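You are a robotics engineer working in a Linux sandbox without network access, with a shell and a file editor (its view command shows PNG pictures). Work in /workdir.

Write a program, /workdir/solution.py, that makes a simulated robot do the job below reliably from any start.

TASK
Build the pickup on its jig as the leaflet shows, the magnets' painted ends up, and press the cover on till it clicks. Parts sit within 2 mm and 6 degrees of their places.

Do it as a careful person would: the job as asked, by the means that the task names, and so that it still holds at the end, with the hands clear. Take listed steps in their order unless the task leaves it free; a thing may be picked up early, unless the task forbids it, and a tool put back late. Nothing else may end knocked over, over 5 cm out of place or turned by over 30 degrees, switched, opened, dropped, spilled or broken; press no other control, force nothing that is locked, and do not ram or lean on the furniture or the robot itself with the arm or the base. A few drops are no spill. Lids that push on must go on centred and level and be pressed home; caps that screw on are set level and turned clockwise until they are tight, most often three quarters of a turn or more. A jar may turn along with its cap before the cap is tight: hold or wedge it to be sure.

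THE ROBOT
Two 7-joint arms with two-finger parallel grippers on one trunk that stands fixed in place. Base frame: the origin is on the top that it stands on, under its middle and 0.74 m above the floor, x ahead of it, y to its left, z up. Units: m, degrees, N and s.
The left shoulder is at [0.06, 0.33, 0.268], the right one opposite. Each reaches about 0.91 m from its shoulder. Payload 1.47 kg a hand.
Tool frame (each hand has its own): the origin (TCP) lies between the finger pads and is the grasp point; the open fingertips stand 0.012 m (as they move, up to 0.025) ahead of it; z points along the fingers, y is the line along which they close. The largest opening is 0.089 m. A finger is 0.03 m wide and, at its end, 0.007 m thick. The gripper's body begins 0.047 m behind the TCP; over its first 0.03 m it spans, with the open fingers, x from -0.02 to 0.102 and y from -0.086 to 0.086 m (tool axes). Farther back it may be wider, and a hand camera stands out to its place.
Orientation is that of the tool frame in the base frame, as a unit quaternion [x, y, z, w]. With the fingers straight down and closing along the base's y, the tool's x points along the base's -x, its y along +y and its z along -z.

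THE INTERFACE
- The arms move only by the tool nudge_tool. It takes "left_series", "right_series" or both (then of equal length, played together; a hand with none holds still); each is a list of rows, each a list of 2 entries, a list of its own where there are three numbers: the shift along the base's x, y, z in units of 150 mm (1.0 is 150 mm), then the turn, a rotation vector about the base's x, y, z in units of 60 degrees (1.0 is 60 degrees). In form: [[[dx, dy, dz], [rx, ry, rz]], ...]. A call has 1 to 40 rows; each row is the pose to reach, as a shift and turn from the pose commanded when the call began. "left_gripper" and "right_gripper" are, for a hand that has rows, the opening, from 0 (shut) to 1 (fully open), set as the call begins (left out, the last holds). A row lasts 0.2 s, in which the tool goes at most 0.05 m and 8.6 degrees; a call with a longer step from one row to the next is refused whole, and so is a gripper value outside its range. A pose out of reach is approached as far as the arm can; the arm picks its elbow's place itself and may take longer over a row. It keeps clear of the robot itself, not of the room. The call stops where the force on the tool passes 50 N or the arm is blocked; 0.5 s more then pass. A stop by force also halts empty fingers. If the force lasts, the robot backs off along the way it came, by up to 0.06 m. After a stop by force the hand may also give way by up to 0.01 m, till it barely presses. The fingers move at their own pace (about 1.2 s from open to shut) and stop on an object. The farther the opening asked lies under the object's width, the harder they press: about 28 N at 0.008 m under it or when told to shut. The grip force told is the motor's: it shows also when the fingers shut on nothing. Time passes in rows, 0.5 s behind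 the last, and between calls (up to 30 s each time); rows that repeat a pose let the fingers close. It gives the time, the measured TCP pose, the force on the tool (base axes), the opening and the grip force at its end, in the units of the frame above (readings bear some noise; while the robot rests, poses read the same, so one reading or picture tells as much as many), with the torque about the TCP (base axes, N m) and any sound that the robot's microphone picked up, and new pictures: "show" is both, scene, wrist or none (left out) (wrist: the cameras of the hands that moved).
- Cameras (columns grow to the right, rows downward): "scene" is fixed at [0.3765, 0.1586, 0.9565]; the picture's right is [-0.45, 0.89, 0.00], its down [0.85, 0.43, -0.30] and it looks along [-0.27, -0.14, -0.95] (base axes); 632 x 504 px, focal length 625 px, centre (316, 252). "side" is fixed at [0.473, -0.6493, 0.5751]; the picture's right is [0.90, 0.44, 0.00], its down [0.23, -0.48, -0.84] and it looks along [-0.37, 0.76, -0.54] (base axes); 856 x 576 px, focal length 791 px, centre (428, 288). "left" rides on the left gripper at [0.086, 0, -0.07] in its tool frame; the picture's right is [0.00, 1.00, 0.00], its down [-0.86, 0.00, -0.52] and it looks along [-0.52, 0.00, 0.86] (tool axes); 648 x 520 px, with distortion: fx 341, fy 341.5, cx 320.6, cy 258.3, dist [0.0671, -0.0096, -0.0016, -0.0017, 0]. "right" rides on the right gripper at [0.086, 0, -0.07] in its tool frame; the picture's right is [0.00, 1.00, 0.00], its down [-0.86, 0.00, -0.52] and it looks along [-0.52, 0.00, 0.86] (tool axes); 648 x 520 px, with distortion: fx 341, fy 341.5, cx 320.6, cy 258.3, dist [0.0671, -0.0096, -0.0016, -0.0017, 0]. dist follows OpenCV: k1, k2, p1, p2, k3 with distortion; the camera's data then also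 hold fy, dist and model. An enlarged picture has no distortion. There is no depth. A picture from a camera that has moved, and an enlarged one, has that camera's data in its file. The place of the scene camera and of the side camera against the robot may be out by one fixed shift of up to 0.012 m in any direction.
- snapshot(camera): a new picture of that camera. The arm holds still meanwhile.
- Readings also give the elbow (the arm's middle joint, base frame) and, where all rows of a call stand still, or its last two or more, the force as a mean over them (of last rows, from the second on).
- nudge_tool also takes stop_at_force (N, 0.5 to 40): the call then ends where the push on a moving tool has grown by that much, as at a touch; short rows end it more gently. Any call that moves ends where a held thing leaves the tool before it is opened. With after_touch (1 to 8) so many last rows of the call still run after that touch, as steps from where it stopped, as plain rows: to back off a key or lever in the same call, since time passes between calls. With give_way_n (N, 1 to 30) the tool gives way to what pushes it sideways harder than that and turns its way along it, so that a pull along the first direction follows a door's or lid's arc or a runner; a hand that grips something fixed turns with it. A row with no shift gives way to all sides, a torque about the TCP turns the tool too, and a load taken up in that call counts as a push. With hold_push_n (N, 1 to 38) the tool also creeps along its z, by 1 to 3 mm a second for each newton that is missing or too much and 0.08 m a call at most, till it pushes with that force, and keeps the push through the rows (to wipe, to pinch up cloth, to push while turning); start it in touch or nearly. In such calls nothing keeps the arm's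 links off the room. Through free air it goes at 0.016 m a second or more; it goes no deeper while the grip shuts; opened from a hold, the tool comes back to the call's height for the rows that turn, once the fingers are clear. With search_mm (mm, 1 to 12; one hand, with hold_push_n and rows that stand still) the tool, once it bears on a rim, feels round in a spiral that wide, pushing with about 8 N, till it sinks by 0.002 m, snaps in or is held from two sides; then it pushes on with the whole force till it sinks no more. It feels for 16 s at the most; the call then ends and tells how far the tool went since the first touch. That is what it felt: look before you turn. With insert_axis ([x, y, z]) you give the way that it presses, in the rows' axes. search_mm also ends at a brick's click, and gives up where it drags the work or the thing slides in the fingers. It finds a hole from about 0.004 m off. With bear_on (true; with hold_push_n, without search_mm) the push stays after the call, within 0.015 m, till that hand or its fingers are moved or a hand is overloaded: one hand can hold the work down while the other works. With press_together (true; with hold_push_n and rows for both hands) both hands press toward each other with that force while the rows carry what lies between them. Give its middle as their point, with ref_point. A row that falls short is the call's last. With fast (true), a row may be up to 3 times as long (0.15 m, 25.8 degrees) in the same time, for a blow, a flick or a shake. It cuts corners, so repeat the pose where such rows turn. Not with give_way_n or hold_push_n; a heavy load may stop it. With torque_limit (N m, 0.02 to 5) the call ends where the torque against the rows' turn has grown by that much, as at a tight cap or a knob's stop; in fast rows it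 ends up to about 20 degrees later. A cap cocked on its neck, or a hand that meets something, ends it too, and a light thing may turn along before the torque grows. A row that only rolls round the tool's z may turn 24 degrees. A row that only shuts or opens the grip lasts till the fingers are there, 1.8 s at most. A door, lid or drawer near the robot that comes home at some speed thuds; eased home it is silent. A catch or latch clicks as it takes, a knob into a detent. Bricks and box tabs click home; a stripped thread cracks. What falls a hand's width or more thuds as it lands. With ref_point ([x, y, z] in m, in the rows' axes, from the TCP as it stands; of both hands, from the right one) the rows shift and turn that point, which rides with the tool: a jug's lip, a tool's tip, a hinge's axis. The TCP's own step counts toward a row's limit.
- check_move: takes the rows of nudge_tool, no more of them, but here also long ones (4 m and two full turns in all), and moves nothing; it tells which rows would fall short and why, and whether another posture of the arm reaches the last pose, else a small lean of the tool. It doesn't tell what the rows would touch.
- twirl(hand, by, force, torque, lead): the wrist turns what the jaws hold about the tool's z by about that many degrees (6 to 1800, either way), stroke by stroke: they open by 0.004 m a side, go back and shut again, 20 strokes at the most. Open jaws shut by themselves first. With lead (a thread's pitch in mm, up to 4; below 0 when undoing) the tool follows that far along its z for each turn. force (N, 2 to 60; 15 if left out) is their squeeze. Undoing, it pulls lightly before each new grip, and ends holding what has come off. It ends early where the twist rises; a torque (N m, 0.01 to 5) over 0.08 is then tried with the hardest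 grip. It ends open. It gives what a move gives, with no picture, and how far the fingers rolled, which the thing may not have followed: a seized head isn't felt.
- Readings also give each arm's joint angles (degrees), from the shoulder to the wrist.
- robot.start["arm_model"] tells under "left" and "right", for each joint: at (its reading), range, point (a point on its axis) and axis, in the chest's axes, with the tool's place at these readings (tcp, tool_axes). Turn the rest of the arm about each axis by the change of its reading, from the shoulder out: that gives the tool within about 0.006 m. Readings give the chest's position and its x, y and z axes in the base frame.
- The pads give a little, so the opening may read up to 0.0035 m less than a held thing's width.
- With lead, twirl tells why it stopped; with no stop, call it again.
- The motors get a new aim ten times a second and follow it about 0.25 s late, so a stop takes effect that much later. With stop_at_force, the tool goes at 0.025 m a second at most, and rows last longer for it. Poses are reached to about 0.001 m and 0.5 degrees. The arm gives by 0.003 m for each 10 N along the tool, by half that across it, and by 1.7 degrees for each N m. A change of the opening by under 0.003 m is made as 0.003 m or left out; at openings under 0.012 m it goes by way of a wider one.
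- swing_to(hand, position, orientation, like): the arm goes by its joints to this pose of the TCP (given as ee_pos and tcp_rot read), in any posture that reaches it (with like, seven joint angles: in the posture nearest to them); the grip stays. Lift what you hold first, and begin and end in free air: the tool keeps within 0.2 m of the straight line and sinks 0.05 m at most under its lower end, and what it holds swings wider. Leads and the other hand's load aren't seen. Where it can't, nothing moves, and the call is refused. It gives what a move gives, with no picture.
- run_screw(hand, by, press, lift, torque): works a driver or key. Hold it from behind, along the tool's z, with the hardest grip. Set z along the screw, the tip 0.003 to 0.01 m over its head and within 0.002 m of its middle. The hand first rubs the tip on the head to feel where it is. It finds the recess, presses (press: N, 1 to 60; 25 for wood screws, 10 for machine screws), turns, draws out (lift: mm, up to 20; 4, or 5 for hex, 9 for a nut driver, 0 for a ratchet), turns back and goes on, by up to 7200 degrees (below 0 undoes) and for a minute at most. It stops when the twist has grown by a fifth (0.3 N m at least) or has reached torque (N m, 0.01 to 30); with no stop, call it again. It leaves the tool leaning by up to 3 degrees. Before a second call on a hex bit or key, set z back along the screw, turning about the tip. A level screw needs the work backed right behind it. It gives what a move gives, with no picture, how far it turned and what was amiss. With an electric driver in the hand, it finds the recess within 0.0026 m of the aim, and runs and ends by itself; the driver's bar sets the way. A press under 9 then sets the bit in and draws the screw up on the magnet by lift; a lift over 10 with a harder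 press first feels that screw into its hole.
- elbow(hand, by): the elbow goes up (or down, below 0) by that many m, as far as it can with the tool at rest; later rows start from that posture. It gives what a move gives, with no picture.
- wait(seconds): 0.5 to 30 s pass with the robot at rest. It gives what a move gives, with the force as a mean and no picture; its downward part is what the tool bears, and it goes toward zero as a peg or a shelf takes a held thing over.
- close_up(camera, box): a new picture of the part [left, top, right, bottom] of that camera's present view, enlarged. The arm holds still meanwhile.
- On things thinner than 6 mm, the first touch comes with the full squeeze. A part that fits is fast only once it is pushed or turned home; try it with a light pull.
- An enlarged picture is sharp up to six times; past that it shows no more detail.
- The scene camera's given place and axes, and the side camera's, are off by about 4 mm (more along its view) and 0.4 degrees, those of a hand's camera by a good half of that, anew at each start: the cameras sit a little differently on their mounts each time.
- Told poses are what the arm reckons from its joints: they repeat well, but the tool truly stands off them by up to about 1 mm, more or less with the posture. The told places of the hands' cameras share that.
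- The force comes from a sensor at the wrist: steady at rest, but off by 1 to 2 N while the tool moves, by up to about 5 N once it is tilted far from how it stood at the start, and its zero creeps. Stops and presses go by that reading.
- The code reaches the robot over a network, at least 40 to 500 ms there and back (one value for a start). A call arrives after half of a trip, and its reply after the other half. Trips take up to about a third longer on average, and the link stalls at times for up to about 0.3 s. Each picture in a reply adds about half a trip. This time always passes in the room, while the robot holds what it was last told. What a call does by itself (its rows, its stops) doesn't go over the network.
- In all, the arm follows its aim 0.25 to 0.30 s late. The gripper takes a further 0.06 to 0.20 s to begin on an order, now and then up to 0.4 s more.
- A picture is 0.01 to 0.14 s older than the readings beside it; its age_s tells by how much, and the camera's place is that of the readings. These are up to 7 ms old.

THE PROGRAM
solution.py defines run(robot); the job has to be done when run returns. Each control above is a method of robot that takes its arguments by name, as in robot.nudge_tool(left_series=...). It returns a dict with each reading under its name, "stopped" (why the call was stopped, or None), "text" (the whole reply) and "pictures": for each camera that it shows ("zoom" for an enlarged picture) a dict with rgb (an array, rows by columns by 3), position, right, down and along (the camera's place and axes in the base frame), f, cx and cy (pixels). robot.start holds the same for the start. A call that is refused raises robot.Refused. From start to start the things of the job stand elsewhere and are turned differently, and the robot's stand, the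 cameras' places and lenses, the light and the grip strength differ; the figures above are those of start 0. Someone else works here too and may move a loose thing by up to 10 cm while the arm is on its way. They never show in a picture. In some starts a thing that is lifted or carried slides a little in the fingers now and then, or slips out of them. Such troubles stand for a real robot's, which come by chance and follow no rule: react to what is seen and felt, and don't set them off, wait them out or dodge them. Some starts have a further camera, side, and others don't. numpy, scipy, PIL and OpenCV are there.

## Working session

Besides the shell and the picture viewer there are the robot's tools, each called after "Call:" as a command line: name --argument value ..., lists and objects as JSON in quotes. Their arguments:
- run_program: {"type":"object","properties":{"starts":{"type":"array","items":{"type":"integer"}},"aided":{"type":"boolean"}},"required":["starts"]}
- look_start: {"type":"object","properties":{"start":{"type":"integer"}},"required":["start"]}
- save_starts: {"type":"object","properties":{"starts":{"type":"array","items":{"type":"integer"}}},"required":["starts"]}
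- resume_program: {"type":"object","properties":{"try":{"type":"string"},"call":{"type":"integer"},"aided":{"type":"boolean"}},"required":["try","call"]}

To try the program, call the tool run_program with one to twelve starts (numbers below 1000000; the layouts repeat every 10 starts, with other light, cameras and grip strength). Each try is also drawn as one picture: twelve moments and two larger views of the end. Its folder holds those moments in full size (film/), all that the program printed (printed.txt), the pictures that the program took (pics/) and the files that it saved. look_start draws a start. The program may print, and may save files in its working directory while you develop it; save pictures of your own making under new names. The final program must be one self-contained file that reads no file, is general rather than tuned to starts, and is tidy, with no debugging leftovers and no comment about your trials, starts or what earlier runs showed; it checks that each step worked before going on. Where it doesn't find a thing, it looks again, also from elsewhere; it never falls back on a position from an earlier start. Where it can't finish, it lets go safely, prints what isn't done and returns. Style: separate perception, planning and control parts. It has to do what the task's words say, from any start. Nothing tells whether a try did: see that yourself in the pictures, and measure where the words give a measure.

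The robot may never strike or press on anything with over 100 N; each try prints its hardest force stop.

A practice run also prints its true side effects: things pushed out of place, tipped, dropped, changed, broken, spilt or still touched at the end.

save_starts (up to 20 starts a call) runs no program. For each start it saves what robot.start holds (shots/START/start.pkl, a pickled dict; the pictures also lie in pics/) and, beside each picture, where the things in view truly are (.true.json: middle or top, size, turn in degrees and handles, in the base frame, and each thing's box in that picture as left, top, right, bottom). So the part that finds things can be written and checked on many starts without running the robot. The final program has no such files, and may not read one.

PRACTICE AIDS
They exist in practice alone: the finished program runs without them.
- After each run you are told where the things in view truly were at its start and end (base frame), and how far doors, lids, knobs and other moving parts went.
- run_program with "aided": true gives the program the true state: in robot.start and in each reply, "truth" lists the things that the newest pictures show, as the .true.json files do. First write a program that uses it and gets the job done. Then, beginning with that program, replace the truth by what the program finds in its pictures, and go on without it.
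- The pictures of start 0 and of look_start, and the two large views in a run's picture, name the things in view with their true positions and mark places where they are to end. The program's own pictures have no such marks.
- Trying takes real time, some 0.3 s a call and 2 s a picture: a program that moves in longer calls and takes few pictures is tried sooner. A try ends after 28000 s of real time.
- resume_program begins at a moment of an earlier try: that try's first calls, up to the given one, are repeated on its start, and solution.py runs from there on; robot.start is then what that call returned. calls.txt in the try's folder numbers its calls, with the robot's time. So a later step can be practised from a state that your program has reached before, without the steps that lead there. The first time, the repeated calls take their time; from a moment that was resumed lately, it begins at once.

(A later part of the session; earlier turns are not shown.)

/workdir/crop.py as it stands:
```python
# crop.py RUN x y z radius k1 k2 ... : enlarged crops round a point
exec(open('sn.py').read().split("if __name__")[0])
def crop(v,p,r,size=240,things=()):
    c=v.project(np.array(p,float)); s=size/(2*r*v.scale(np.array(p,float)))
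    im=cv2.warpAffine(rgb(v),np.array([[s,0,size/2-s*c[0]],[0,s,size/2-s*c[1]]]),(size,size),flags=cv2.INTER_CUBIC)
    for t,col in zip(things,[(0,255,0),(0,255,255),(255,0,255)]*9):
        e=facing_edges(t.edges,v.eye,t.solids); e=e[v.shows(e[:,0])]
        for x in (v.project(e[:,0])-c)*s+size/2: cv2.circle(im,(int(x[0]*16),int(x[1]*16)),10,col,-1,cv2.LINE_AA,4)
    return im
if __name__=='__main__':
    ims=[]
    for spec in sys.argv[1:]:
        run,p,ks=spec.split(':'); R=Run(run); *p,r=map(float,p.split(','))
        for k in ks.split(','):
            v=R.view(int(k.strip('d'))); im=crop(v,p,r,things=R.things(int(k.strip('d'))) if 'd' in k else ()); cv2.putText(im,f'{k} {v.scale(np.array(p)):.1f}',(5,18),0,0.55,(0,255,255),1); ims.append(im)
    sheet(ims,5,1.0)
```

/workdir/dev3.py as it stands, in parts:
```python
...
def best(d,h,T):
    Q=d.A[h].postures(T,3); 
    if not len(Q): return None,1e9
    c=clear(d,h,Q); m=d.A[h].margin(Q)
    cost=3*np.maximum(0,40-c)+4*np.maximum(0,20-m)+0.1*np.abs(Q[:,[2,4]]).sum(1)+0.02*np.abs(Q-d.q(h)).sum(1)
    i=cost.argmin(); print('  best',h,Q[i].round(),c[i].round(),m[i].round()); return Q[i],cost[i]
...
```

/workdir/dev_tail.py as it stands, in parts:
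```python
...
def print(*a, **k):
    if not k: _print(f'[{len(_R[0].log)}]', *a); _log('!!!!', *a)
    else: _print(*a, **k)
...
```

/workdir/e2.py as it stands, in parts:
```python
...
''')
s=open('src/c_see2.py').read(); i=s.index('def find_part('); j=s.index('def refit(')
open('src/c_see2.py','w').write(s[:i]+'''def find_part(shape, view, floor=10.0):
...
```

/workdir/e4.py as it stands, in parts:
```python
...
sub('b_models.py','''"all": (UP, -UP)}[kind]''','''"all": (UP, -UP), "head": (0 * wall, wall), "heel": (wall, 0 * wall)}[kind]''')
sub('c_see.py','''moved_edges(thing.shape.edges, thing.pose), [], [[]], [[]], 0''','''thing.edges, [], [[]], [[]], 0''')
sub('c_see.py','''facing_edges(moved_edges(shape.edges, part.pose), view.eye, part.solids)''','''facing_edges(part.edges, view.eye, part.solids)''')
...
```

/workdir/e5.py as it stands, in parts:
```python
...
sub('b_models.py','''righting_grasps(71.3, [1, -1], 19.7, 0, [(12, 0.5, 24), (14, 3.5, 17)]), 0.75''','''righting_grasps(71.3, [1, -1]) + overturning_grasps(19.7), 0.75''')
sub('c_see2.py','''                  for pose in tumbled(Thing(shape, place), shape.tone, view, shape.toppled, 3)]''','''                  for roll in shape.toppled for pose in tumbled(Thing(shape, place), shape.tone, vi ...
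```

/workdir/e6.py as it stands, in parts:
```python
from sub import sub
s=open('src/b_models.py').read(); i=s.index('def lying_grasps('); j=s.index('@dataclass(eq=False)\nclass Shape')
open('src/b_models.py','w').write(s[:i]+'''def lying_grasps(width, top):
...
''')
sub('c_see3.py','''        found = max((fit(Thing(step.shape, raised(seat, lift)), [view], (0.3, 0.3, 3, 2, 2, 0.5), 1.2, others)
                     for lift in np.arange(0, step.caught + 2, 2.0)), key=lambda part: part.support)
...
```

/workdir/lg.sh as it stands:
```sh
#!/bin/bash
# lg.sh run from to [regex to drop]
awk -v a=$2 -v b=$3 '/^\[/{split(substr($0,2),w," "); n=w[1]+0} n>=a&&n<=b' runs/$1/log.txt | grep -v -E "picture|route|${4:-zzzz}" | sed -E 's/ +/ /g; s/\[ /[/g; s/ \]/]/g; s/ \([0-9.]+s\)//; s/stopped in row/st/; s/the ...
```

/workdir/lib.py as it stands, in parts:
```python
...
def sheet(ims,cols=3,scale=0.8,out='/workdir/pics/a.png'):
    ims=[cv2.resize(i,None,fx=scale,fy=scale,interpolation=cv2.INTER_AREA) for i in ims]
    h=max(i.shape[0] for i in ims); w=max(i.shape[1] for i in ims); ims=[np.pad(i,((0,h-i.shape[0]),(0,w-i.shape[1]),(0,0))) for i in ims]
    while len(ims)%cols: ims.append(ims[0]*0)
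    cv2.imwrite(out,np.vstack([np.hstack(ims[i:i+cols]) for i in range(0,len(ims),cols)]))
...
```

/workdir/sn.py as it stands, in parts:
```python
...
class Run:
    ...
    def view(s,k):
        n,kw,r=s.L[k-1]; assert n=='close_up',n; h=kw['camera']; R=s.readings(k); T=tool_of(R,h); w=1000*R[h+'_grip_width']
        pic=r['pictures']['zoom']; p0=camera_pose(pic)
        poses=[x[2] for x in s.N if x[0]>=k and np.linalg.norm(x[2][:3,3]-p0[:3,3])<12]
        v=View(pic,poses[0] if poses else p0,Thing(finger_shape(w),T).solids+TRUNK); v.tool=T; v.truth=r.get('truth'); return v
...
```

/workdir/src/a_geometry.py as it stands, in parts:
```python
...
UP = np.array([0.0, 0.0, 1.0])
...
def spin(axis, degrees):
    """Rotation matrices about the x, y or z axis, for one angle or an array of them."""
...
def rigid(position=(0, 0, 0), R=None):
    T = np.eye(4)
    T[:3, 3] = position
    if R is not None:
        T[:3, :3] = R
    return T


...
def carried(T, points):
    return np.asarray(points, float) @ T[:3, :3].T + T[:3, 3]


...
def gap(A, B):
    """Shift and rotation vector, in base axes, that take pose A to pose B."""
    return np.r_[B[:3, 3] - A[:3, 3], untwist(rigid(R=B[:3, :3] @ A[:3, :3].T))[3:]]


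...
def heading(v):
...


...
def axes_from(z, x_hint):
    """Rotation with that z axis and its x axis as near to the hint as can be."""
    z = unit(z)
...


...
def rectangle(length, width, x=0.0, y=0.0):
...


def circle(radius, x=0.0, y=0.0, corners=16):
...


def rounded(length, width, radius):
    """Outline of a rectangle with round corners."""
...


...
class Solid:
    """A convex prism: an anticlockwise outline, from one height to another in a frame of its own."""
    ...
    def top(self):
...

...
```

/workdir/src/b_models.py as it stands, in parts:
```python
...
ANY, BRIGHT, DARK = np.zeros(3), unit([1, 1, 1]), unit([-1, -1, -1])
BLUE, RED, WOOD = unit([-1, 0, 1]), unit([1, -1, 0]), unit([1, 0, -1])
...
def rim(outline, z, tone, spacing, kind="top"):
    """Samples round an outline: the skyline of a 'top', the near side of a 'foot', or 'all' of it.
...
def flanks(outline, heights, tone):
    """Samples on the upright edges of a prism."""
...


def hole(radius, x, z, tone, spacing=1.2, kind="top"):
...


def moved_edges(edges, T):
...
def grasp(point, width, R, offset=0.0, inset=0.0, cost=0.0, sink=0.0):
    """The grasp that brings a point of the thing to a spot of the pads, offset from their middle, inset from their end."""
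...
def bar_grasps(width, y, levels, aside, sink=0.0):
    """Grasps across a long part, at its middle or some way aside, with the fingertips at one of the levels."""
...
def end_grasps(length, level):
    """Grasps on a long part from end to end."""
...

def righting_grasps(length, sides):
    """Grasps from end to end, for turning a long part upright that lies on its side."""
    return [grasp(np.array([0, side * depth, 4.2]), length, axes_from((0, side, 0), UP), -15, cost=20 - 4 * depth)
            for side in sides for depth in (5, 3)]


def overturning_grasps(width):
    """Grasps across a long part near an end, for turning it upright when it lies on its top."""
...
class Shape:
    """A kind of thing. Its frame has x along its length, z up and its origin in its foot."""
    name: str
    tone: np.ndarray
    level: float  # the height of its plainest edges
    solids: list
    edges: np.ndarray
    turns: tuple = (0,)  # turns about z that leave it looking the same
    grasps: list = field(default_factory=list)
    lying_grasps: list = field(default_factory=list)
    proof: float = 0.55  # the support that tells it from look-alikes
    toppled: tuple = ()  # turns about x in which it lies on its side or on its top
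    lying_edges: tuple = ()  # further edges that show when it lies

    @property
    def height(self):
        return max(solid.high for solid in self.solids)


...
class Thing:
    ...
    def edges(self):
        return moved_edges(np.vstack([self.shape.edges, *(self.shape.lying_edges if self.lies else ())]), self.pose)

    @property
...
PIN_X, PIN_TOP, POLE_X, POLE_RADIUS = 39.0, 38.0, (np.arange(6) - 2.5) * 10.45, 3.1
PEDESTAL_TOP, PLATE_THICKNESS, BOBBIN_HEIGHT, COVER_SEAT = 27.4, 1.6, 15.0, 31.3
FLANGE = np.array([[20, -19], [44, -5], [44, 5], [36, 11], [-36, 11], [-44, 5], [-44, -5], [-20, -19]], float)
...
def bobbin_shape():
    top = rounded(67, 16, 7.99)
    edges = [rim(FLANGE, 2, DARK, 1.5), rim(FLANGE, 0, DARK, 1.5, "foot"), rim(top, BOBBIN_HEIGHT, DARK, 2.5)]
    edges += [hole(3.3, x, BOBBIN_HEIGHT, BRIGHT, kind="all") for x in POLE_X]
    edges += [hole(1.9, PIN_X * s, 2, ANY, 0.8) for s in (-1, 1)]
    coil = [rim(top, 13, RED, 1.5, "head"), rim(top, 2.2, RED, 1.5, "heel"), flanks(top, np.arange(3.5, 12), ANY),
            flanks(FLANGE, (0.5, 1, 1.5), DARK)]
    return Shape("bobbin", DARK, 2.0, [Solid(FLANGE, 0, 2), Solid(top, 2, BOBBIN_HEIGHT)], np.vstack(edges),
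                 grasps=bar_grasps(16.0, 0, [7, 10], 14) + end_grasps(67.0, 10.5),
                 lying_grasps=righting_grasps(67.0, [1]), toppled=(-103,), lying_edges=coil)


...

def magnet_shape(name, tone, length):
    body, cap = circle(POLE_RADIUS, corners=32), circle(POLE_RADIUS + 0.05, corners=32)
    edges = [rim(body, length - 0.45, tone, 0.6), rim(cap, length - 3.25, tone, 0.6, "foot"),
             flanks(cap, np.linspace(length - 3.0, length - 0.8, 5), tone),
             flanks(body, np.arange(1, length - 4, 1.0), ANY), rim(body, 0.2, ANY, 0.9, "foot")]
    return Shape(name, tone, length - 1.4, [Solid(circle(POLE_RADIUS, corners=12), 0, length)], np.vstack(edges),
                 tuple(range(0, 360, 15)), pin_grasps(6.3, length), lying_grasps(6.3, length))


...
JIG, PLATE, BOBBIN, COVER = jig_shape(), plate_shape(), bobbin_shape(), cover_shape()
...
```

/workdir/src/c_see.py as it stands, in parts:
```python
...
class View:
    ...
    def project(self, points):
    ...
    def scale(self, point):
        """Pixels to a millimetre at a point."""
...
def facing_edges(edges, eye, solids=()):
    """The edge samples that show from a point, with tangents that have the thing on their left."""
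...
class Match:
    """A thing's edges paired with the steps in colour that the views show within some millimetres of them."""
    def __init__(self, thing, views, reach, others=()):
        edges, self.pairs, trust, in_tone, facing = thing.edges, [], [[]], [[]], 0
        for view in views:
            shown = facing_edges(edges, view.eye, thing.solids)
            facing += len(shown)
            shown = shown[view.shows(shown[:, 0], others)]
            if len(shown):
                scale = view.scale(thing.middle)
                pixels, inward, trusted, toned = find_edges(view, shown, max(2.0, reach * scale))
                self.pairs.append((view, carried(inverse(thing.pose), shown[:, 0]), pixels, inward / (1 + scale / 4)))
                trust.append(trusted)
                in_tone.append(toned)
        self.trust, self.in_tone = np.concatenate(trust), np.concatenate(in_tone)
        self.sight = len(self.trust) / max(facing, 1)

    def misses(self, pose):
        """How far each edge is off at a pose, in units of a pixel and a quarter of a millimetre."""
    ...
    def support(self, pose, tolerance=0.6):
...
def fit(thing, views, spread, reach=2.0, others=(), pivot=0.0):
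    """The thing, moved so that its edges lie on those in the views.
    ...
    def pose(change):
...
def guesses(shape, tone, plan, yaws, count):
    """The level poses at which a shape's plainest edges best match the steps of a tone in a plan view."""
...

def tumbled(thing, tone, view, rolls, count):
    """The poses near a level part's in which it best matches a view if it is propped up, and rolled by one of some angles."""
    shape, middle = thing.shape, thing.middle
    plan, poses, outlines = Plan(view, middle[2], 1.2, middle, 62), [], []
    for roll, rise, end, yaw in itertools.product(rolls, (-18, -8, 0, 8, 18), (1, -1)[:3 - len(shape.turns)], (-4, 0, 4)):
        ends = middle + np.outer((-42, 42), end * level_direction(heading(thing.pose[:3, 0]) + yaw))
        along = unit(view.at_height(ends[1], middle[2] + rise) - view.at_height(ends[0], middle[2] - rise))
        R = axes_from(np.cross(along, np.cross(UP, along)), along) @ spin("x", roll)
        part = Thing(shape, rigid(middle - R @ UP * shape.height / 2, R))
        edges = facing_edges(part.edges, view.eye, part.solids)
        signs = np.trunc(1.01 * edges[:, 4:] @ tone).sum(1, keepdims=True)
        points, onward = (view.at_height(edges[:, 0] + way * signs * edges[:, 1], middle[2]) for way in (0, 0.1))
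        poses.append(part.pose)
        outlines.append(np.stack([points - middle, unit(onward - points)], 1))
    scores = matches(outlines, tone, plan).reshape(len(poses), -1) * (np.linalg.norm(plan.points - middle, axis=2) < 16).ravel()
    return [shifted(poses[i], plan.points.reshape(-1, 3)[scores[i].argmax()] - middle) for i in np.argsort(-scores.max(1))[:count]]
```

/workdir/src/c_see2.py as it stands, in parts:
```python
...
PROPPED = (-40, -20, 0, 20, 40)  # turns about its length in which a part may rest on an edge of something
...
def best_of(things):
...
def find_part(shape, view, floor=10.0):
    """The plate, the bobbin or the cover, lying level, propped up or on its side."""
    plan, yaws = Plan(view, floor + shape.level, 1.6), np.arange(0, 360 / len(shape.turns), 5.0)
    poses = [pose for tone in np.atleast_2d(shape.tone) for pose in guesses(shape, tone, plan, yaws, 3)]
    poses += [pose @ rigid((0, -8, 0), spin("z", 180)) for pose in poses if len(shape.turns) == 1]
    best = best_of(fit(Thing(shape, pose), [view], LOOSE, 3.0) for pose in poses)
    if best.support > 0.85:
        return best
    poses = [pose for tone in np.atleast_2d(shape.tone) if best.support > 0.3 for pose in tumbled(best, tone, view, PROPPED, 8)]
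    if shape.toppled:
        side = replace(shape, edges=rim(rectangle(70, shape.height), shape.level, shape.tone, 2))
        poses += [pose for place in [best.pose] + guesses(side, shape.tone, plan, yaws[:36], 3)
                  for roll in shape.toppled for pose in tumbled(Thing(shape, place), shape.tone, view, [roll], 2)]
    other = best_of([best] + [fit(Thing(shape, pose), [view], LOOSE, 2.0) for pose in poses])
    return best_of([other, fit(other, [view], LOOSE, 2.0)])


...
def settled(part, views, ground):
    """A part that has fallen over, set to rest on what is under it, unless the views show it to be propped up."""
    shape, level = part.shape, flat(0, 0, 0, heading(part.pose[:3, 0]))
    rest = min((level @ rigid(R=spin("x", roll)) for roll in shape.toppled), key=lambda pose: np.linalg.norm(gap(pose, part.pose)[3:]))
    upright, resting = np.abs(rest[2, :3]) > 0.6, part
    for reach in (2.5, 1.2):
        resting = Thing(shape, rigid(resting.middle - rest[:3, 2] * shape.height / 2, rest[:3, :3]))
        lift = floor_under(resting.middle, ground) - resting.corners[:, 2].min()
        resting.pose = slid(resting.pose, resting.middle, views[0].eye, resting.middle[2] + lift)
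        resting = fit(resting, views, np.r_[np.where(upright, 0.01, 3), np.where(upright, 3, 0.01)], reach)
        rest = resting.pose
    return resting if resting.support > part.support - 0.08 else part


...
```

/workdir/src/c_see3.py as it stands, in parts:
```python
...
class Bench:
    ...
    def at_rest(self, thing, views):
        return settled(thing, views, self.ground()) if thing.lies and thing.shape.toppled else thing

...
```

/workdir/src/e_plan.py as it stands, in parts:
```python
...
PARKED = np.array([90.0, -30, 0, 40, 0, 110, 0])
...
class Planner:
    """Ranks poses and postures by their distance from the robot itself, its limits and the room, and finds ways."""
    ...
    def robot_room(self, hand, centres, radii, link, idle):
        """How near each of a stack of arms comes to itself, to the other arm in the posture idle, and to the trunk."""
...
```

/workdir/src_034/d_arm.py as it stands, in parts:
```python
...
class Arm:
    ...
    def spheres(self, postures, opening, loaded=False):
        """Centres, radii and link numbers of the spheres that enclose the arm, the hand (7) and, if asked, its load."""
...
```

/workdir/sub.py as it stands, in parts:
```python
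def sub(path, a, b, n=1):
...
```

```bash
cd /workdir; wc -l o1.txt o2.txt; tail -5 o1.txt; cat o1.txt o2.txt | grep -oE "(NOPICK|direct|move).* " | sed -E 's/ ([0-9]+|None) $//' | sort | uniq -c; grep -hE "NOP|then move" o1.txt o2.txt
```

```text
  50 o1.txt
  51 o2.txt
 101 total
46 [149. -80.   3.] jig [111. -18.] -68 direct 153 10s
46 [184. -60.   3.] jig [91. 17.] 0 direct 121 7s
46 [ 194. -190.   20.] jig [220.  27.] -12 move then direct 1077 11s
46 [147. -75.   3.] jig [106. -19.] 140 direct 135 9s
47 [153. -83.  21.] jig [ 64. -15.] -52 direct 163 8s
      3 NOPICK
     52 direct
     38 move then direct
      8 move then move
44 [148.  40.  21.] jig [-10. -19.] -31 NOPICK None 0s
45 [ 153. -136.   34.] jig [ 15. -15.] -25 move then move 1126 6s
40 [102. -11.  21.] jig [17. 31.] -149 move then move 1173 3s
40 [156.  56.   3.] jig [ 84. -24.] 117 move then move 1083 10s
41 [ 151. -184.   34.] jig [ 15. -17.] -177 move then move 1100 9s
42 [143.  50.  21.] jig [-20. -23.] 114 NOPICK None 0s
43 [ 162. -261.   20.] jig [191.  -7.] -4 move then move 1110 9s
44 [79. 28.  3.] jig [  2. -88.] -47 NOPICK None 1s
44 [105.  77.   3.] jig [-47. -62.] 170 move then move 1102 9s
45 [ 161. -241.    3.] jig [120.  -7.] -22 move then move 1076 5s
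46 [137. -55.   3.] jig [ 85. -29.] -154 move then move 1085 8s
```

```bash
cd /workdir; kill -- -$(cat /tmp/bash_jobs.1000/54f76ddbfb43/pid); ./lg.sh 036_start40 36 100 "swing|explore|^ <(blue|red|rack|cover|board|bobbin)" | cut -c1-165
```

```text
[36 93] nudge l [188.8 -177.8 42.] w 30.0 F [-0.3 0.3 0.6] [106 50 -40 85 24 79 154] 
[37 94] nudge l [188.8 -177.8 64.3] w 30.0 F [-0.3 0.1 -0.1] [107 48 -41 84 22 82 155] 
[39 96] nudge l [164.8 -111.3 64.1] w 0.0 F [0. 0.3 -0.2] [118 37 -45 106 20 72 154] st 6 (left hand): the held thing left the tool; the commanded pose is now the me
[39 96] !!!! base plate: st 6 (left hand): the held thing left the tool; the commanded pose is now the measured one
[40 98] nudge l [164.5 -111.4 119.8] w 0.0 F [-0.5 -0.3 0.1] [119 31 -48 104 16 79 156] 
[53 120] review 
 <rack [121.4 179.4 -0.] y90 t0.1 s0.98/0.98>
 <red ma [163.8 170.5 -0.] y90 t0.0 s1.00/1.00>
 <red ma [164.8 227.5 -0.] y90 t0.0 s0.96/1.00>
 <blue m [121.7 215.5 10.] y90 t0.0 s0.93/0.72>
 <blue m [91.8 197.2 0.] y90 t0.0 s1.00/0.93>
 <blue m [73.4 135. -0.] y90 t0.0 s1.00/1.00>
[53 120] review 
 <jig [131.6 -30.2 0.] y90 t0.0 s0.87/1.00>
 <board [124.3 -178.8 0.] y93 t0.2 s0.75/0.84>
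 <rack [120.9 180.2 -0.] y90 t0.1 s0.99/0.87>
 <base p [168.6 -137.6 16.5] y89 t16.0 s1.00/0.95>
 <bobbin [111. -239.1 8.9] y162 t2.8 s0.75/0.70>
 <cover [24.8 -140.5 8.5] y103 t25.6 s0.97/1.00>
 <red ma [164.2 228.1 -0.] y90 t0.0 s1.00/1.00>
 <red ma [163.4 171.1 -0.] y90 t0.0 s1.00/1.00>
 <blue m [121.2 216.1 10.] y90 t0.0 s0.96/0.72>
 <blue m [91.5 198.2 0.] y90 t0.0 s0.98/0.86>
 <blue m [73.1 136.1 -0.] y90 t0.0 s1.00/1.00>
 <blue m [218.1 -36. 0.] y90 t0.0 s1.00/1.00>
[53 120] review 
 <jig [131.6 -30.2 0.] y90 t0.0 s0.87/1.00>
 <board [125.9 -178.1 0.] y92 t0.1 s0.90/0.85>
 <base p [170.3 -138.7 17.1] y89 t14.4 s0.99/1.00>
 <bobbin [112.1 -238.7 8.1] y162 t0.3 s0.86/0.97>
 <cover [26.4 -140.1 7.3] y103 t25.4 s1.00/1.00>
 <blue m [219.9 -35.9 -0.] y90 t0.0 s1.00/1.00>
[53 120] plan_pick <opt left c111 [173.7 -139.8 42.] lean22 yaw90 g26 [-58 -36 127 100 20 79 152]>
[57 158] nudge l [173.5 -134.8 120.3] w 39.9 F [-0.1 0. 0.3] [-58 -36 127 100 20 79 152] 
[58 158] review 
 <board [125.5 -178.9 0.] y92 t0.0 s0.94/0.39>
 <base p [169.8 -138.4 14.9] y89 t12.7 s1.00/0.96>
[58 158] follow_up <opt left c111 [173.8 -140.2 39.6] lean23 yaw89 g26 [-60 -38 128 97 21 82 151]>
[59 162] nudge l [173.6 -135.2 120.3] w 39.9 F [-0.5 0.2 -0.1] [-60 -38 128 97 21 82 151] 
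[60 163] nudge l [174.1 -135.9 61.4] w 39.9 F [-0.4 -0.1 0.4] [-62 -43 132 99 24 75 150] 
[61 163] measure <base p [169.9 -138.4 14.7] y89 t13.6 s0.96/0.98>
[61 163] follow_up <opt left c111 [173. -139.9 39.6] lean23 yaw91 g26 [-58 -37 127 99 20 80 153]>
[62 164] nudge l [173.2 -135.6 58.2] w 39.9 F [0. 0.2 -0.1] [-60 -43 130 101 24 73 151] 
[63 167] nudge l [172.3 -139.8 38.7] w 39.9 F [-0.3 0.2 0.5] [-61 -46 132 100 26 71 151] stop_at_force=4 
[64 168] nudge l [172.2 -139.9 38.9] w 30.0 F [-0.4 0.2 0.7] [-61 -46 132 100 26 71 151] 
[65 170] nudge l [172.1 -135.5 60.9] w 30.0 F [-0.1 -3. -1.4] [-59 -43 129 102 25 73 151] 
[67 172] nudge l [137.7 -41.1 71.6] w 30.0 F [0.9 -6.4 1.2] [-52 -36 128 112 18 81 154] 
[67 172] !!!! base plate: the left hand fell short on its way
[69 173] nudge l [136.9 -40. 72.4] w 30.0 F [1.2 -11.2 2.3] [-52 -36 127 113 18 80 154] 
[69 173] glide None 2 drift [1 0 0 0 0 -1 0]
[69 173] carry <opt left c55 [137.2 -37.2 57.5] lean36 yaw90 g0 [-52 -36 127 113 18 80 154]>
[70 173] sight_assembly [133.4 -29.9 0.4] <jig [133.4 -29.9 0.] y90 t0.0 s0.92/0.27>
[71 175] nudge l [136.8 -40.7 68.6] w 30.0 F [0.3 -11.9 3.6] [-52 -37 128 112 19 81 154] 
[72 176] nudge l [137.4 -29.2 62.3] w 30.0 F [-0.7 0.2 1.4] [-52 -38 128 113 18 81 153] 
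[72 176] !!!! base plate: the left hand fell short of its pose
[74 178] nudge l [173.2 -139.9 61.2] w 30.0 F [-0.1 0.6 0.1] [-60 -43 131 100 24 73 152] 
[74 178] glide None 9 drift [0 0 0 0 0 -1 0]
[74 178] carry <opt left c389 [173. -139.9 39.9] lean23 yaw91 g0 [-60 -43 131 100 24 73 152]>
[75 179] nudge l [173.2 -140.3 61.5] w 30.0 F [-0.4 0. -0.2] [-60 -43 131 100 24 73 152] 
[76 183] nudge l [173.1 -140.7 39.] w 30.0 F [-0.2 0.3 1.7] [-61 -46 132 100 26 71 150] stop_at_force=4 st 14 (left hand): touch
[77 184] nudge l [173.1 -140.7 39.] w 39.9 F [0. -0.1 0.5] [-61 -46 132 100 26 71 150] 
[78 185] nudge l [173.2 -140.1 62.7] w 39.9 F [-0.2 0. 0.] [-60 -44 129 100 25 74 151] 
[78 185] set_aside None
[78 185] plan_pick <opt left c138 [173.1 -129.2 37.8] lean3 yaw90 g7 [-33 -22 107 127 26 47 147]>
[79 191] nudge l [173.2 -139.4 119.8] w 39.9 F [-0.3 0.3 0.1] [-58 -38 126 98 21 80 152] 
[81 194] nudge l [172.8 -124.4 120.7] w 39.9 F [-0.1 0. 0.4] [-32 -24 106 127 29 48 145] 
[82 194] review 
 <board [125.1 -179.2 0.] y93 t0.3 s0.98/0.49>
 <base p [170. -140.5 15.4] y89 t12.9 s0.99/1.00>
[82 194] follow_up <opt left c138 [174. -131.5 38.5] lean1 yaw89 g7 [-37 -22 110 125 28 49 145]>
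[83 197] nudge l [174.1 -126.9 121.3] w 39.9 F [-0.3 0.2 0.2] [-35 -24 108 125 30 50 144] 
[84 198] nudge l [174.4 -126.1 59.6] w 39.9 F [0.1 0.4 0.] [-44 -31 119 127 40 44 137] 
[85 198] measure <base p [170. -140.2 15.2] y89 t13.4 s0.91/0.96>
[85 198] follow_up <opt left c138 [174.4 -131.1 38.1] lean2 yaw89 g7 [-38 -21 110 126 28 49 144]>
[86 200] nudge l [175.2 -126.5 56.3] w 39.9 F [-0.3 0.1 0.] [-46 -31 120 127 42 44 135] 
[87 202] nudge l [174.6 -131.1 37.3] w 39.9 F [0. 0. 0.3] [-49 -33 124 126 44 42 134] stop_at_force=4 
[88 204] nudge l [174.6 -131.1 37.4] w 30.0 F [-0.2 0.4 0.6] [-49 -33 124 126 44 42 134] 
[89 205] nudge l [174.9 -126. 59.2] w 30.0 F [-0.2 0. 0.1] [-45 -30 120 127 41 44 136] 
[91 207] nudge l [137. -24.4 70.8] w 30.0 F [0. 0.3 -0.3] [-21 -22 100 139 25 52 149] 
[91 207] glide None 8 drift [0 0 0 0 0 0 0]
[91 207] carry <opt left c117 [137.2 -24.5 58.2] lean12 yaw90 g0 [-21 -22 100 139 25 52 149]>
[92 207] sight_assembly [133.3 -28.4 1.3] <jig [133.2 -28.9 0.] y90 t0.0 s0.95/0.34>
[93 209] nudge l [137.6 -25.6 67.] w 30.0 F [0. 0. 0.3] [-23 -23 102 138 26 52 149] 
[94 209] sight_assembly [133.3 -28.2 1.1] <jig [133.2 -28.7 0.] y90 t0.0 s0.85/0.37>
[94 209] find_held <base p [133.6 -29.4 43.1] y90 t1.8 s0.98/0.67> moved [0.1 -0. 0.2 -1.9 0.1 -0.2]
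[95 210] nudge l [138.3 -24.4 69.] w 30.0 F [-0.2 -0.1 -0.1] [-24 -22 102 138 26 53 148] 
[96 211] nudge l [138.4 -24.5 66.8] w 30.0 F [-0.3 -0.1 -0.2] [-24 -22 102 138 26 52 148] 
[97 213] nudge l [138.1 -24.4 53.3] w 30.0 F [-0.4 -0.2 0.6] [-28 -24 107 139 29 51 146] stop_at_force=4 st 8 (left hand): touch
[97 213] insert search=False lift 1.0
[98 214] nudge l [138.1 -24.3 53.3] w 39.9 F [-0.4 0. 0.1] [-28 -24 107 139 29 51 146] 
[99 216] nudge l [137.6 -24. 76.9] w 39.9 F [-0.1 0.5 -0.1] [-21 -21 98 138 25 54 148] 
[100 216] sight_assembly [133.2 -28.1 0.8] <jig [133.2 -28.6 0.] y90 t0.0 s0.88/0.65>
[100 216] lift_of 0.3984116935017603
[100 216] build =========== done base plate
[100 216] plan_pick <opt left c133 [112.1 -239.2 39.8] lean24 yaw72 g89 [120 20 -38 122 50 28 116]>
```

```bash
cd /workdir; python3 - <<'E'
exec(open('sn.py').read().split("if __name__")[0])
R=Run('036_start40'); P=Planner(R.S)
for k in (65,67,69,71,72):
    n,kw,r=R.L[k-1]; q=np.array(r['left_joint angles']); 
    print(k,n,len(kw['left_series']),r['left_ft_torque'],r['left_elbow'],r['text'].split('\n')[-1][:100], P.robot_room('left',*P.arms['left'].spheres(q[None],30.0),PARKED).round())
E
./lg.sh 036_start46 30 44 "swing|explore|^ <(blue|red|rack|cover|board|bobbin)" | cut -c1-165;  ./lg.sh 036_start50 190 212 "swing|explore|^ <(red|rack|cover|board|bobbin)" | cut -c1-165
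```

```text
65 nudge_tool 3 [-0.12, -0.06, -0.01] [-0.0211, 0.1169, 0.46] chest axes: [[1.0, 0.0, 0.0], [0.0, 1.0, 0.0], [0.0, 0.0, 1.0]] [[180.  48.  39.]]
67 nudge_tool 8 [-0.19, -0.06, -0.03] [-0.0299, 0.1461, 0.4842] chest axes: [[1.0, 0.0, 0.0], [0.0, 1.0, 0.0], [0.0, 0.0, 1.0]] [[173.  68.  18.]]
69 nudge_tool 2 [-0.27, -0.12, -0.08] [-0.0297, 0.149, 0.487] chest axes: [[1.0, 0.0, 0.0], [0.0, 1.0, 0.0], [0.0, 0.0, 1.0]] [[174.  69.  17.]]
71 nudge_tool 1 [-0.23, -0.01, 0.02] [-0.031, 0.145, 0.4829] chest axes: [[1.0, 0.0, 0.0], [0.0, 1.0, 0.0], [0.0, 0.0, 1.0]] [[174.  68.  18.]]
72 nudge_tool 1 [0.11, -0.1, -0.07] [-0.032, 0.1428, 0.48] chest axes: [[1.0, 0.0, 0.0], [0.0, 1.0, 0.0], [0.0, 0.0, 1.0]] [[173.  73.  11.]]
[30 86] nudge r [115.5 203.3 63.9] w 39.9 F [-0.4 -0.3 -0.2] [50 24 33 124 -28 26 -155] 
[31 86] measure <base p [118.7 200.2 17.5] y-100 t0.0 s0.90/1.00>
[31 86] follow_up <opt right c91 [115.4 204.5 42.] lean12 yaw-100 g14 [49 17 37 122 -19 33 -162]>
[32 88] nudge r [115.3 205. 61.3] w 39.9 F [-0.6 0.4 0.1] [51 25 32 123 -30 26 -154] 
[33 90] nudge r [115.3 204.3 41.4] w 39.9 F [-0.3 0.5 0.2] [54 27 30 123 -33 24 -151] stop_at_force=4 
[34 92] nudge r [115.3 204.4 41.6] w 30.0 F [-0.3 0.4 0.3] [54 27 30 123 -33 24 -151] 
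[35 94] nudge r [115.2 204. 64.2] w 30.0 F [-0.4 0.4 -0.4] [51 24 33 123 -30 27 -154] 
[36 94] check SHORT , 21, 22, 23, 24, 25, 26, 27, 28 (row 17: joint 7 at its end (1 is at the shoulder); short by 0.003 m and 128.0 degrees; another posture of the a
[36 94] carry None
[38 95] nudge r [115.3 203.9 64.8] w 30.0 F [-0.6 0.4 -0.3] [51 24 33 123 -30 27 -154] 
[38 95] glide None 2 drift [0 0 0 0 0 0 0]
[38 95] carry <opt right c345 [115.3 204.4 42.6] lean12 yaw-100 g0 [51 24 33 123 -30 27 -154]>
[39 96] nudge r [115.3 203.8 64.7] w 30.0 F [-0.5 0.4 -0.3] [51 24 33 123 -30 27 -154] 
[40 100] nudge r [115.2 205.4 41.7] w 30.0 F [-0.4 0.4 0.5] [53 28 30 123 -33 25 -152] stop_at_force=4 st 14 (right hand): touch
[41 102] nudge r [115.8 204.5 41.7] w 39.9 F [-0.5 0.4 0.3] [53 28 30 123 -33 24 -152] 
[42 103] nudge r [115.5 204.2 65.6] w 39.9 F [-0.6 0.1 0.] [50 24 34 123 -30 27 -154] 
[42 103] set_aside None
[42 103] !!!! base plate: it had to be set down for another grasp
[42 103] plan_pick <opt left c88 [115.4 204.5 42.] lean12 yaw-100 g14 [168 51 -119 159 -144 -63 94]>
[43 106] nudge r [115.4 204.6 120.7] w 39.9 F [-0.1 0.4 -0.1] [45 18 40 122 -22 34 -160] 
[190 319] nudge r [140. -57.7 121.3] w 12.8 F [-0.3 0.3 0.] [77 -28 -4 162 -3 46 76] 
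[193 326] nudge r [85. 199.3 120.7] w 12.8 F [-0.8 0. -0.3] [81 18 1 114 20 48 -96] 
[194 326] review 
 <rack [122.7 179. 0.] y90 t0.1 s1.00/0.61>
 <blue m [92.7 197.3 0.] y90 t0.0 s0.94/1.00>
[194 326] follow_up <opt right c155 [85.8 199.1 39.5] lean15 yaw165 g28 [85 18 -3 114 21 48 -97]>
[195 327] nudge r [85.5 198.5 120.5] w 12.8 F [-0.8 0.1 0.1] [81 18 1 114 20 48 -96] 
[196 328] nudge r [85.9 199.2 61.8] w 12.8 F [-0.4 0.4 0.] [80 24 3 116 22 40 -99] 
[197 328] measure <blue m [92.6 197.7 0.] y90 t0.0 s0.86/1.00>
[197 328] follow_up <opt right c155 [85.7 199.5 39.5] lean15 yaw165 g28 [85 18 -3 114 21 49 -97]>
[198 329] nudge r [85.2 199.9 58.3] w 12.8 F [-0.5 0.5 -0.4] [80 24 3 116 22 40 -99] 
[199 332] nudge r [86.7 199.1 45.3] w 12.8 F [-0.4 -0.4 0.7] [82 26 1 116 23 38 -101] stop_at_force=4 st 9 (right hand): touch
[199 332] !!!! blue magnet in hole 6: the fingers met something on their way down
[199 332] plan_pick <opt right c126 [80.6 197.6 36.7] lean0 yaw-180 g14 [119 22 -34 112 16 51 -104]>
[200 357] nudge r [85.8 199.1 120.6] w 12.8 F [-0.2 0.1 -0.4] [81 18 1 114 20 48 -96] 
[203 360] nudge r [86.1 197.7 120.9] w 12.8 F [-0.2 0.1 -0.2] [114 21 -29 112 13 51 -102] 
[204 360] review 
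 <rack [122.4 179.1 -0.] y90 t0.1 s1.00/0.92>
 <blue m [92.5 197.3 0.] y90 t0.0 s0.96/1.00>
[204 360] follow_up <opt right c126 [80.5 197.3 36.7] lean0 yaw-180 g14 [119 22 -34 112 16 51 -104]>
[205 361] nudge r [86.1 197.7 120.9] w 12.8 F [-0.1 0.1 0.] [114 21 -29 112 13 51 -102] 
[206 362] nudge r [81. 197.4 58.5] w 12.8 F [-0.5 0.6 0.1] [111 27 -25 114 16 42 -104] 
[207 362] measure <blue m [92.9 198. 0.] y90 t0.0 s0.73/1.00>
[207 362] follow_up <opt right c126 [80.9 198. 36.7] lean0 yaw-180 g14 [119 22 -34 112 16 51 -104]>
[208 363] nudge r [81.4 197.9 55.9] w 12.8 F [-0.1 0. -0.2] [111 27 -25 114 17 42 -104] 
[209 366] nudge r [80.6 198.3 36.7] w 12.8 F [0.1 0.2 -0.5] [112 30 -25 114 19 40 -105] stop_at_force=4 
[210 367] nudge r [80.4 198. 36.6] w 6.4 F [0.1 0. -0.2] [112 30 -25 114 19 40 -105] 
[211 368] nudge r [80.8 198.1 58.9] w 6.4 F [0.1 -0.3 0.1] [112 27 -26 114 17 43 -104] 
```

```bash
cd /workdir; cat > t66.py <<'E'
exec(open('sn.py').read().split("if __name__")[0])
exec(open('crop.py').read().split('\n',2)[2].split('if __name__')[0])
ims=[]
for run,shape,k,roll in [('027_start25',COVER,347,180),('027_start25',COVER,337,180),('035_start0',COVER,130,180),('034_start6',COVER,375,90),('034_start6',COVER,327,90),('035_start2',BOBBIN,119,-103),('035_start2',BOBBIN,117,-103),('022_start5',BOBBIN,240,-103)]:
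    R=Run(run); v=R.view(k); x=[x for x in v.truth if {COVER:'cover',BOBBIN:'bobbin'}[shape] in x['name']][0]; p=1e3*np.array(x['centre'])
    c=[]
    for yaw in np.arange(0,360,5.0):
        Rr=spin('z',yaw)@spin('x',roll); t=Thing(shape,rigid(p-Rr@(UP*shape.height/2-np.array([0,4,0])*(shape is BOBBIN)),Rr)); c.append((Match(t,[v],2).support(t.pose,1.5),t))
    f=best_of(fit(t,[v],(2,2,2,3,3,3),2.0) for s,t in sorted(c,key=lambda x:-x[0])[:4]); m=Match(f,[v],0.4); ok=m.trust*(0.4+0.6*m.in_tone)*(np.abs(m.misses(f.pose))<0.6)
    print(run,k,round(f.support,2),round(f.tilt),(f.middle-p).round(1),x.get('turn'),round(heading(f.pose[:3,0])))
    im=crop(v,p,52,380); s=380/(2*52*v.scale(p)); 
    for q,o in zip((v.project(carried(f.pose,m.pairs[0][1]))-v.project(p))*s+190,ok): cv2.circle(im,(int(q[0]*16),int(q[1]*16)),18,(0,255,0) if o>0.7 else (0,255,255) if o>0.3 else (0,0,255),-1,cv2.LINE_AA,4)
    ims.append(im)
sheet(ims,4,1.0)
E
python3 t66.py
```

```text
027_start25 347 0.82 177 [ 0.5  0.8 -0.7] None 94
027_start25 337 0.71 179 [ 0.7 -0.1 -2.5] None -86
035_start0 130 0.58 175 [-0.3 -1.6 -3. ] None 84
034_start6 375 0.6 98 [ 2.   1.3 -3. ] None -30
034_start6 327 0.46 83 [ 0.1 -1.4  0.9] None 151
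035_start2 119 0.85 104 [ 0.8 -1.2 -4.1] None -7
035_start2 117 0.38 98 [-0.8 -1.5 -3.9] None -7
022_start5 240 0.48 102 [-0.2  0.4 -2.6] None 46
```

View /workdir/pics/a.png

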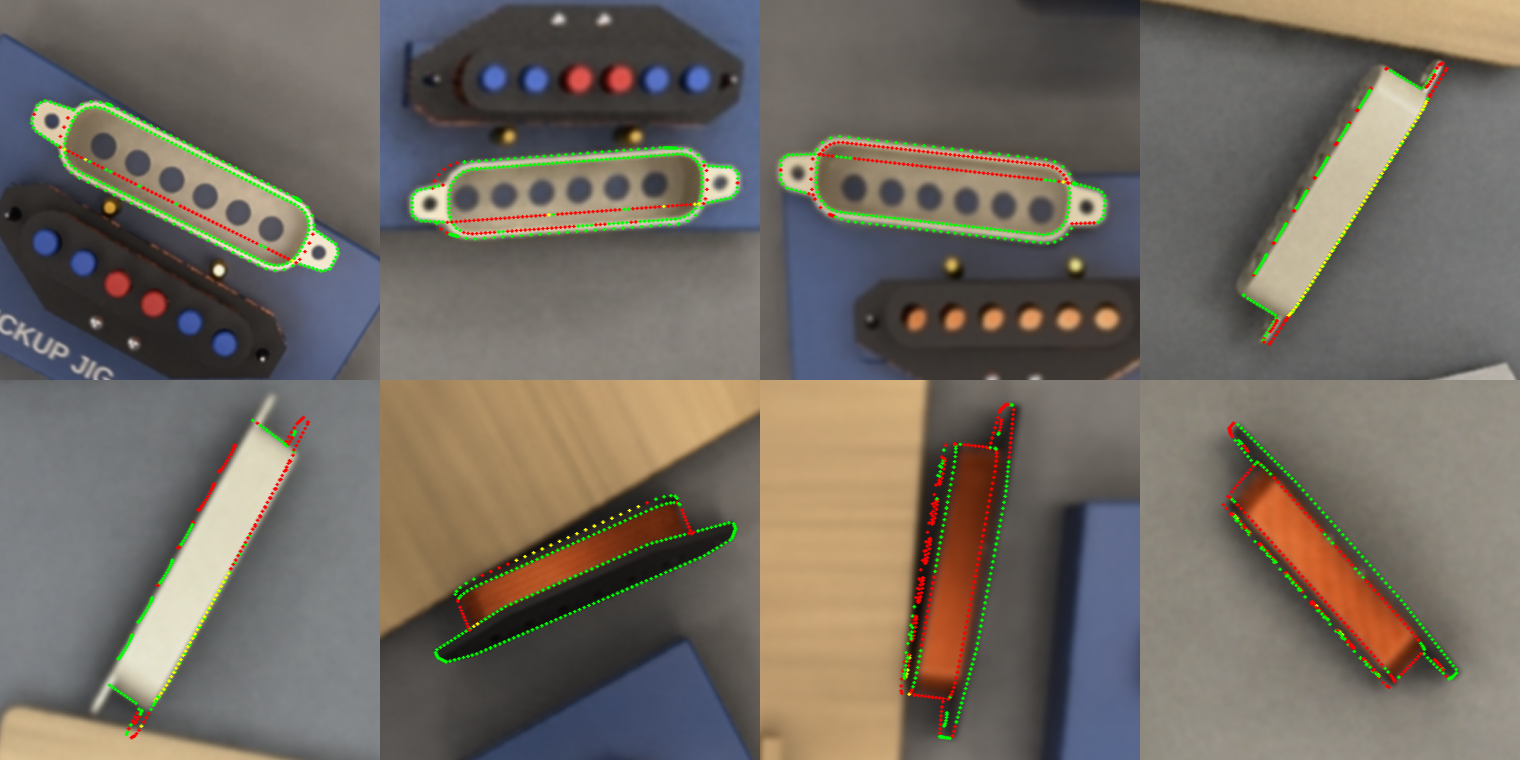

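```bash
cd /workdir; cat > e7.py <<'E'
from sub import sub
sub('b_models.py','''    toppled: tuple = ()  # turns about x in which it lies on its side or on its top
    lying_edges: tuple = ()  # further edges that show when it lies
''','''    toppled: dict = field(default_factory=dict)  # the turns about x in which it can lie, with the edges that show then
''')
sub('b_models.py','''        return moved_edges(np.vstack([self.shape.edges, *(self.shape.lying_edges if self.lies else ())]), self.pose)
''','''        return moved_edges(self.shape.toppled[self.roll] if self.roll else self.shape.edges, self.pose)

    @property
    def blinds(self):
        """The solids that hide its own edges; one sees into a thing that lies on its top."""
        return [] if self.roll == 180 else self.solids

    @property
    def roll(self):
        """The turn about x of the way of resting that is nearest to its pose."""
        return max((0, *self.shape.toppled), key=lambda roll: spin("x", roll)[2] @ self.pose[2, :3])
''')
s=open('src/b_models.py').read(); i=s.index('    coil = [rim(top, 13'); j=s.index('def magnet_shape(')
open('src/b_models.py','w').write(s[:i]+'''    coil = rounded(63, 13.5, 6.7)
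    side = np.vstack([rim(coil, 13, RED, 1.5, "head"), rim(coil, 2, RED, 1.5, "heel"), flanks(coil, np.arange(3.5, 12), RED),
                      rim(FLANGE, 2, DARK, 2.5), rim(FLANGE, 0, DARK, 2, "foot"), rim(top, BOBBIN_HEIGHT, DARK, 2.5)])
    return Shape("bobbin", DARK, 2.0, [Solid(FLANGE, 0, 2), Solid(coil, 2, 13), Solid(top, 13, BOBBIN_HEIGHT)], np.vstack(edges),
                 grasps=bar_grasps(16.0, 0, [7, 10], 14) + end_grasps(67.0, 10.5),
                 lying_grasps=righting_grasps(67.0, [1]), toppled={-103: side})


def cover_shape():
    body = rounded(71.5, 20, 8)
    ears = np.array([[42.5, -4], [44, -2.5], [44, 2.5], [42.5, 4], [35, 5], [-35, 5], [-42.5, 4], [-44, 2.5],
                     [-44, -2.5], [-42.5, -4], [-35, -5], [35, -5]], float)
    skyline = [rim(body, 13.3, BRIGHT, 2), rim(body, 0, BRIGHT, 2.5, "foot")]
    edges = skyline + [rim(ears, 1.5, BRIGHT, 1.2)]
    edges += [hole(3.45, x, 14, BRIGHT, 0.8) for x in POLE_X] + [hole(1.9, PIN_X * s, 1.5, BRIGHT, 0.8) for s in (-1, 1)]
    tips = np.vstack([rim(ears, 1.5, BRIGHT, 0.8), rim(ears, 0, BRIGHT, 0.8, "foot")])
    skyline += [tips[np.abs(tips[:, 0, 0]) > 37], flanks(body, np.arange(2, 13), BRIGHT)]
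    inside = [hole(3.45, x, 13.3, BRIGHT, 1.5, "all") for x in POLE_X] + [rim(rounded(68.7, 17.2, 6.6)[::-1], 0, BRIGHT, 1.5, "foot")]
    inside += [hole(1.9, PIN_X * s, 0, BRIGHT, 1.0, "foot") for s in (-1, 1)]
    return Shape("cover", BRIGHT, 14.0, [Solid(body, 0, 14), Solid(ears, 0, 1.5)], np.vstack(edges), (0, 180),
                 bar_grasps(19.7, 0, [6, 9.7], 14) + end_grasps(71.3, 8.5), righting_grasps(71.3, [1]) + overturning_grasps(19.7),
                 0.75, {-90: np.vstack(skyline), 180: np.vstack(skyline + inside)})


'''+s[j:])
sub('b_models.py','''def righting_grasps(length, sides):''','''def righting_grasps(length):''')
sub('b_models.py','''    return [grasp(np.array([0, side * depth, 4.2]), length, axes_from((0, side, 0), UP), -15, cost=20 - 4 * depth)
            for side in sides for depth in (5, 3)]''','''    return [grasp(np.array([0, depth, 4.2]), length, axes_from((0, 1, 0), UP), -15, cost=20 - 4 * depth) for depth in (5, 3)]''')
sub('b_models.py','righting_grasps(67.0, [1])','righting_grasps(67.0)')
sub('b_models.py','righting_grasps(71.3, [1])','righting_grasps(71.3)')
sub('c_see.py','facing_edges(edges, view.eye, thing.solids)','facing_edges(edges, view.eye, thing.blinds)')
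sub('c_see.py','facing_edges(part.edges, view.eye, part.solids)','facing_edges(part.edges, view.eye, part.blinds)')
sub('c_see.py','(1, -1)[:3 - len(shape.turns)], (-4, 0, 4))','(1, -1), (-4, 0, 4))')
sub('c_see.py','''def tumbled(thing, tone, view, rolls, count):''','''def tumbled(thing, tone, view, rolls, rises, count):''')
sub('c_see.py','''itertools.product(rolls, (-18, -8, 0, 8, 18), ''','''itertools.product(rolls, rises, ''')
s=open('src/c_see2.py').read(); i=s.index('    poses = [pose for tone in np.atleast_2d(shape.tone) if best.support > 0.3'); j=s.index('    other = best_of([best]')
open('src/c_see2.py','w').write(s[:i]+'''    poses = [pose for tone in np.atleast_2d(shape.tone) if best.support > 0.3
             for pose in tumbled(best, tone, view, PROPPED, (-18, -8, 0, 8, 18), 8)]
    for roll, edges in shape.toppled.items():
        tone = edges[0, 4]
        bar = replace(shape, edges=rim(rectangle(66, 20 if roll == 180 else 13), shape.level, tone, 2))
        poses += [pose for place in [best.pose] + guesses(bar, tone, plan, yaws[:36], 3)
                  for pose in tumbled(Thing(shape, place), tone, view, [roll], (-8, 0, 8), 2)]
'''+s[j:])
sub('c_see2.py','''    rest = min((level @ rigid(R=spin("x", roll)) for roll in shape.toppled), key=lambda pose: np.linalg.norm(gap(pose, part.pose)[3:]))
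''','''    rest = level @ rigid(R=spin("x", part.roll))
''')
sub('c_see3.py','if thing.lies and thing.shape.toppled else thing','if thing.roll else thing')
E
python3 e7.py; sed -i 's/t.edges,v.eye,t.solids/t.edges,v.eye,t.blinds/' crop.py; sed -i "s/375,90)/375,-90)/; s/327,90)/327,-90)/; s/\[:4\]); m=/[:10]); m=/" t66.py; python3 t66.py
```

```text
027_start25 347 0.97 180 [0.2 0.8 0.3] None -86
027_start25 337 0.94 179 [ 0.7 -0.4 -0.8] None 94
035_start0 130 0.81 179 [ 0.9 -1.5 -0.5] None -96
034_start6 375 0.78 96 [ 1.6  0.4 -1.5] None 151
034_start6 327 0.99 95 [-0.4 -2.6  0.5] None 150
035_start2 119 0.78 103 [ 0.8 -1.   2.5] None -7
035_start2 117 0.5 102 [-0.3 -1.4  0.4] None -6
022_start5 240 0.58 102 [-1.5  0.5  1. ] None 47
```

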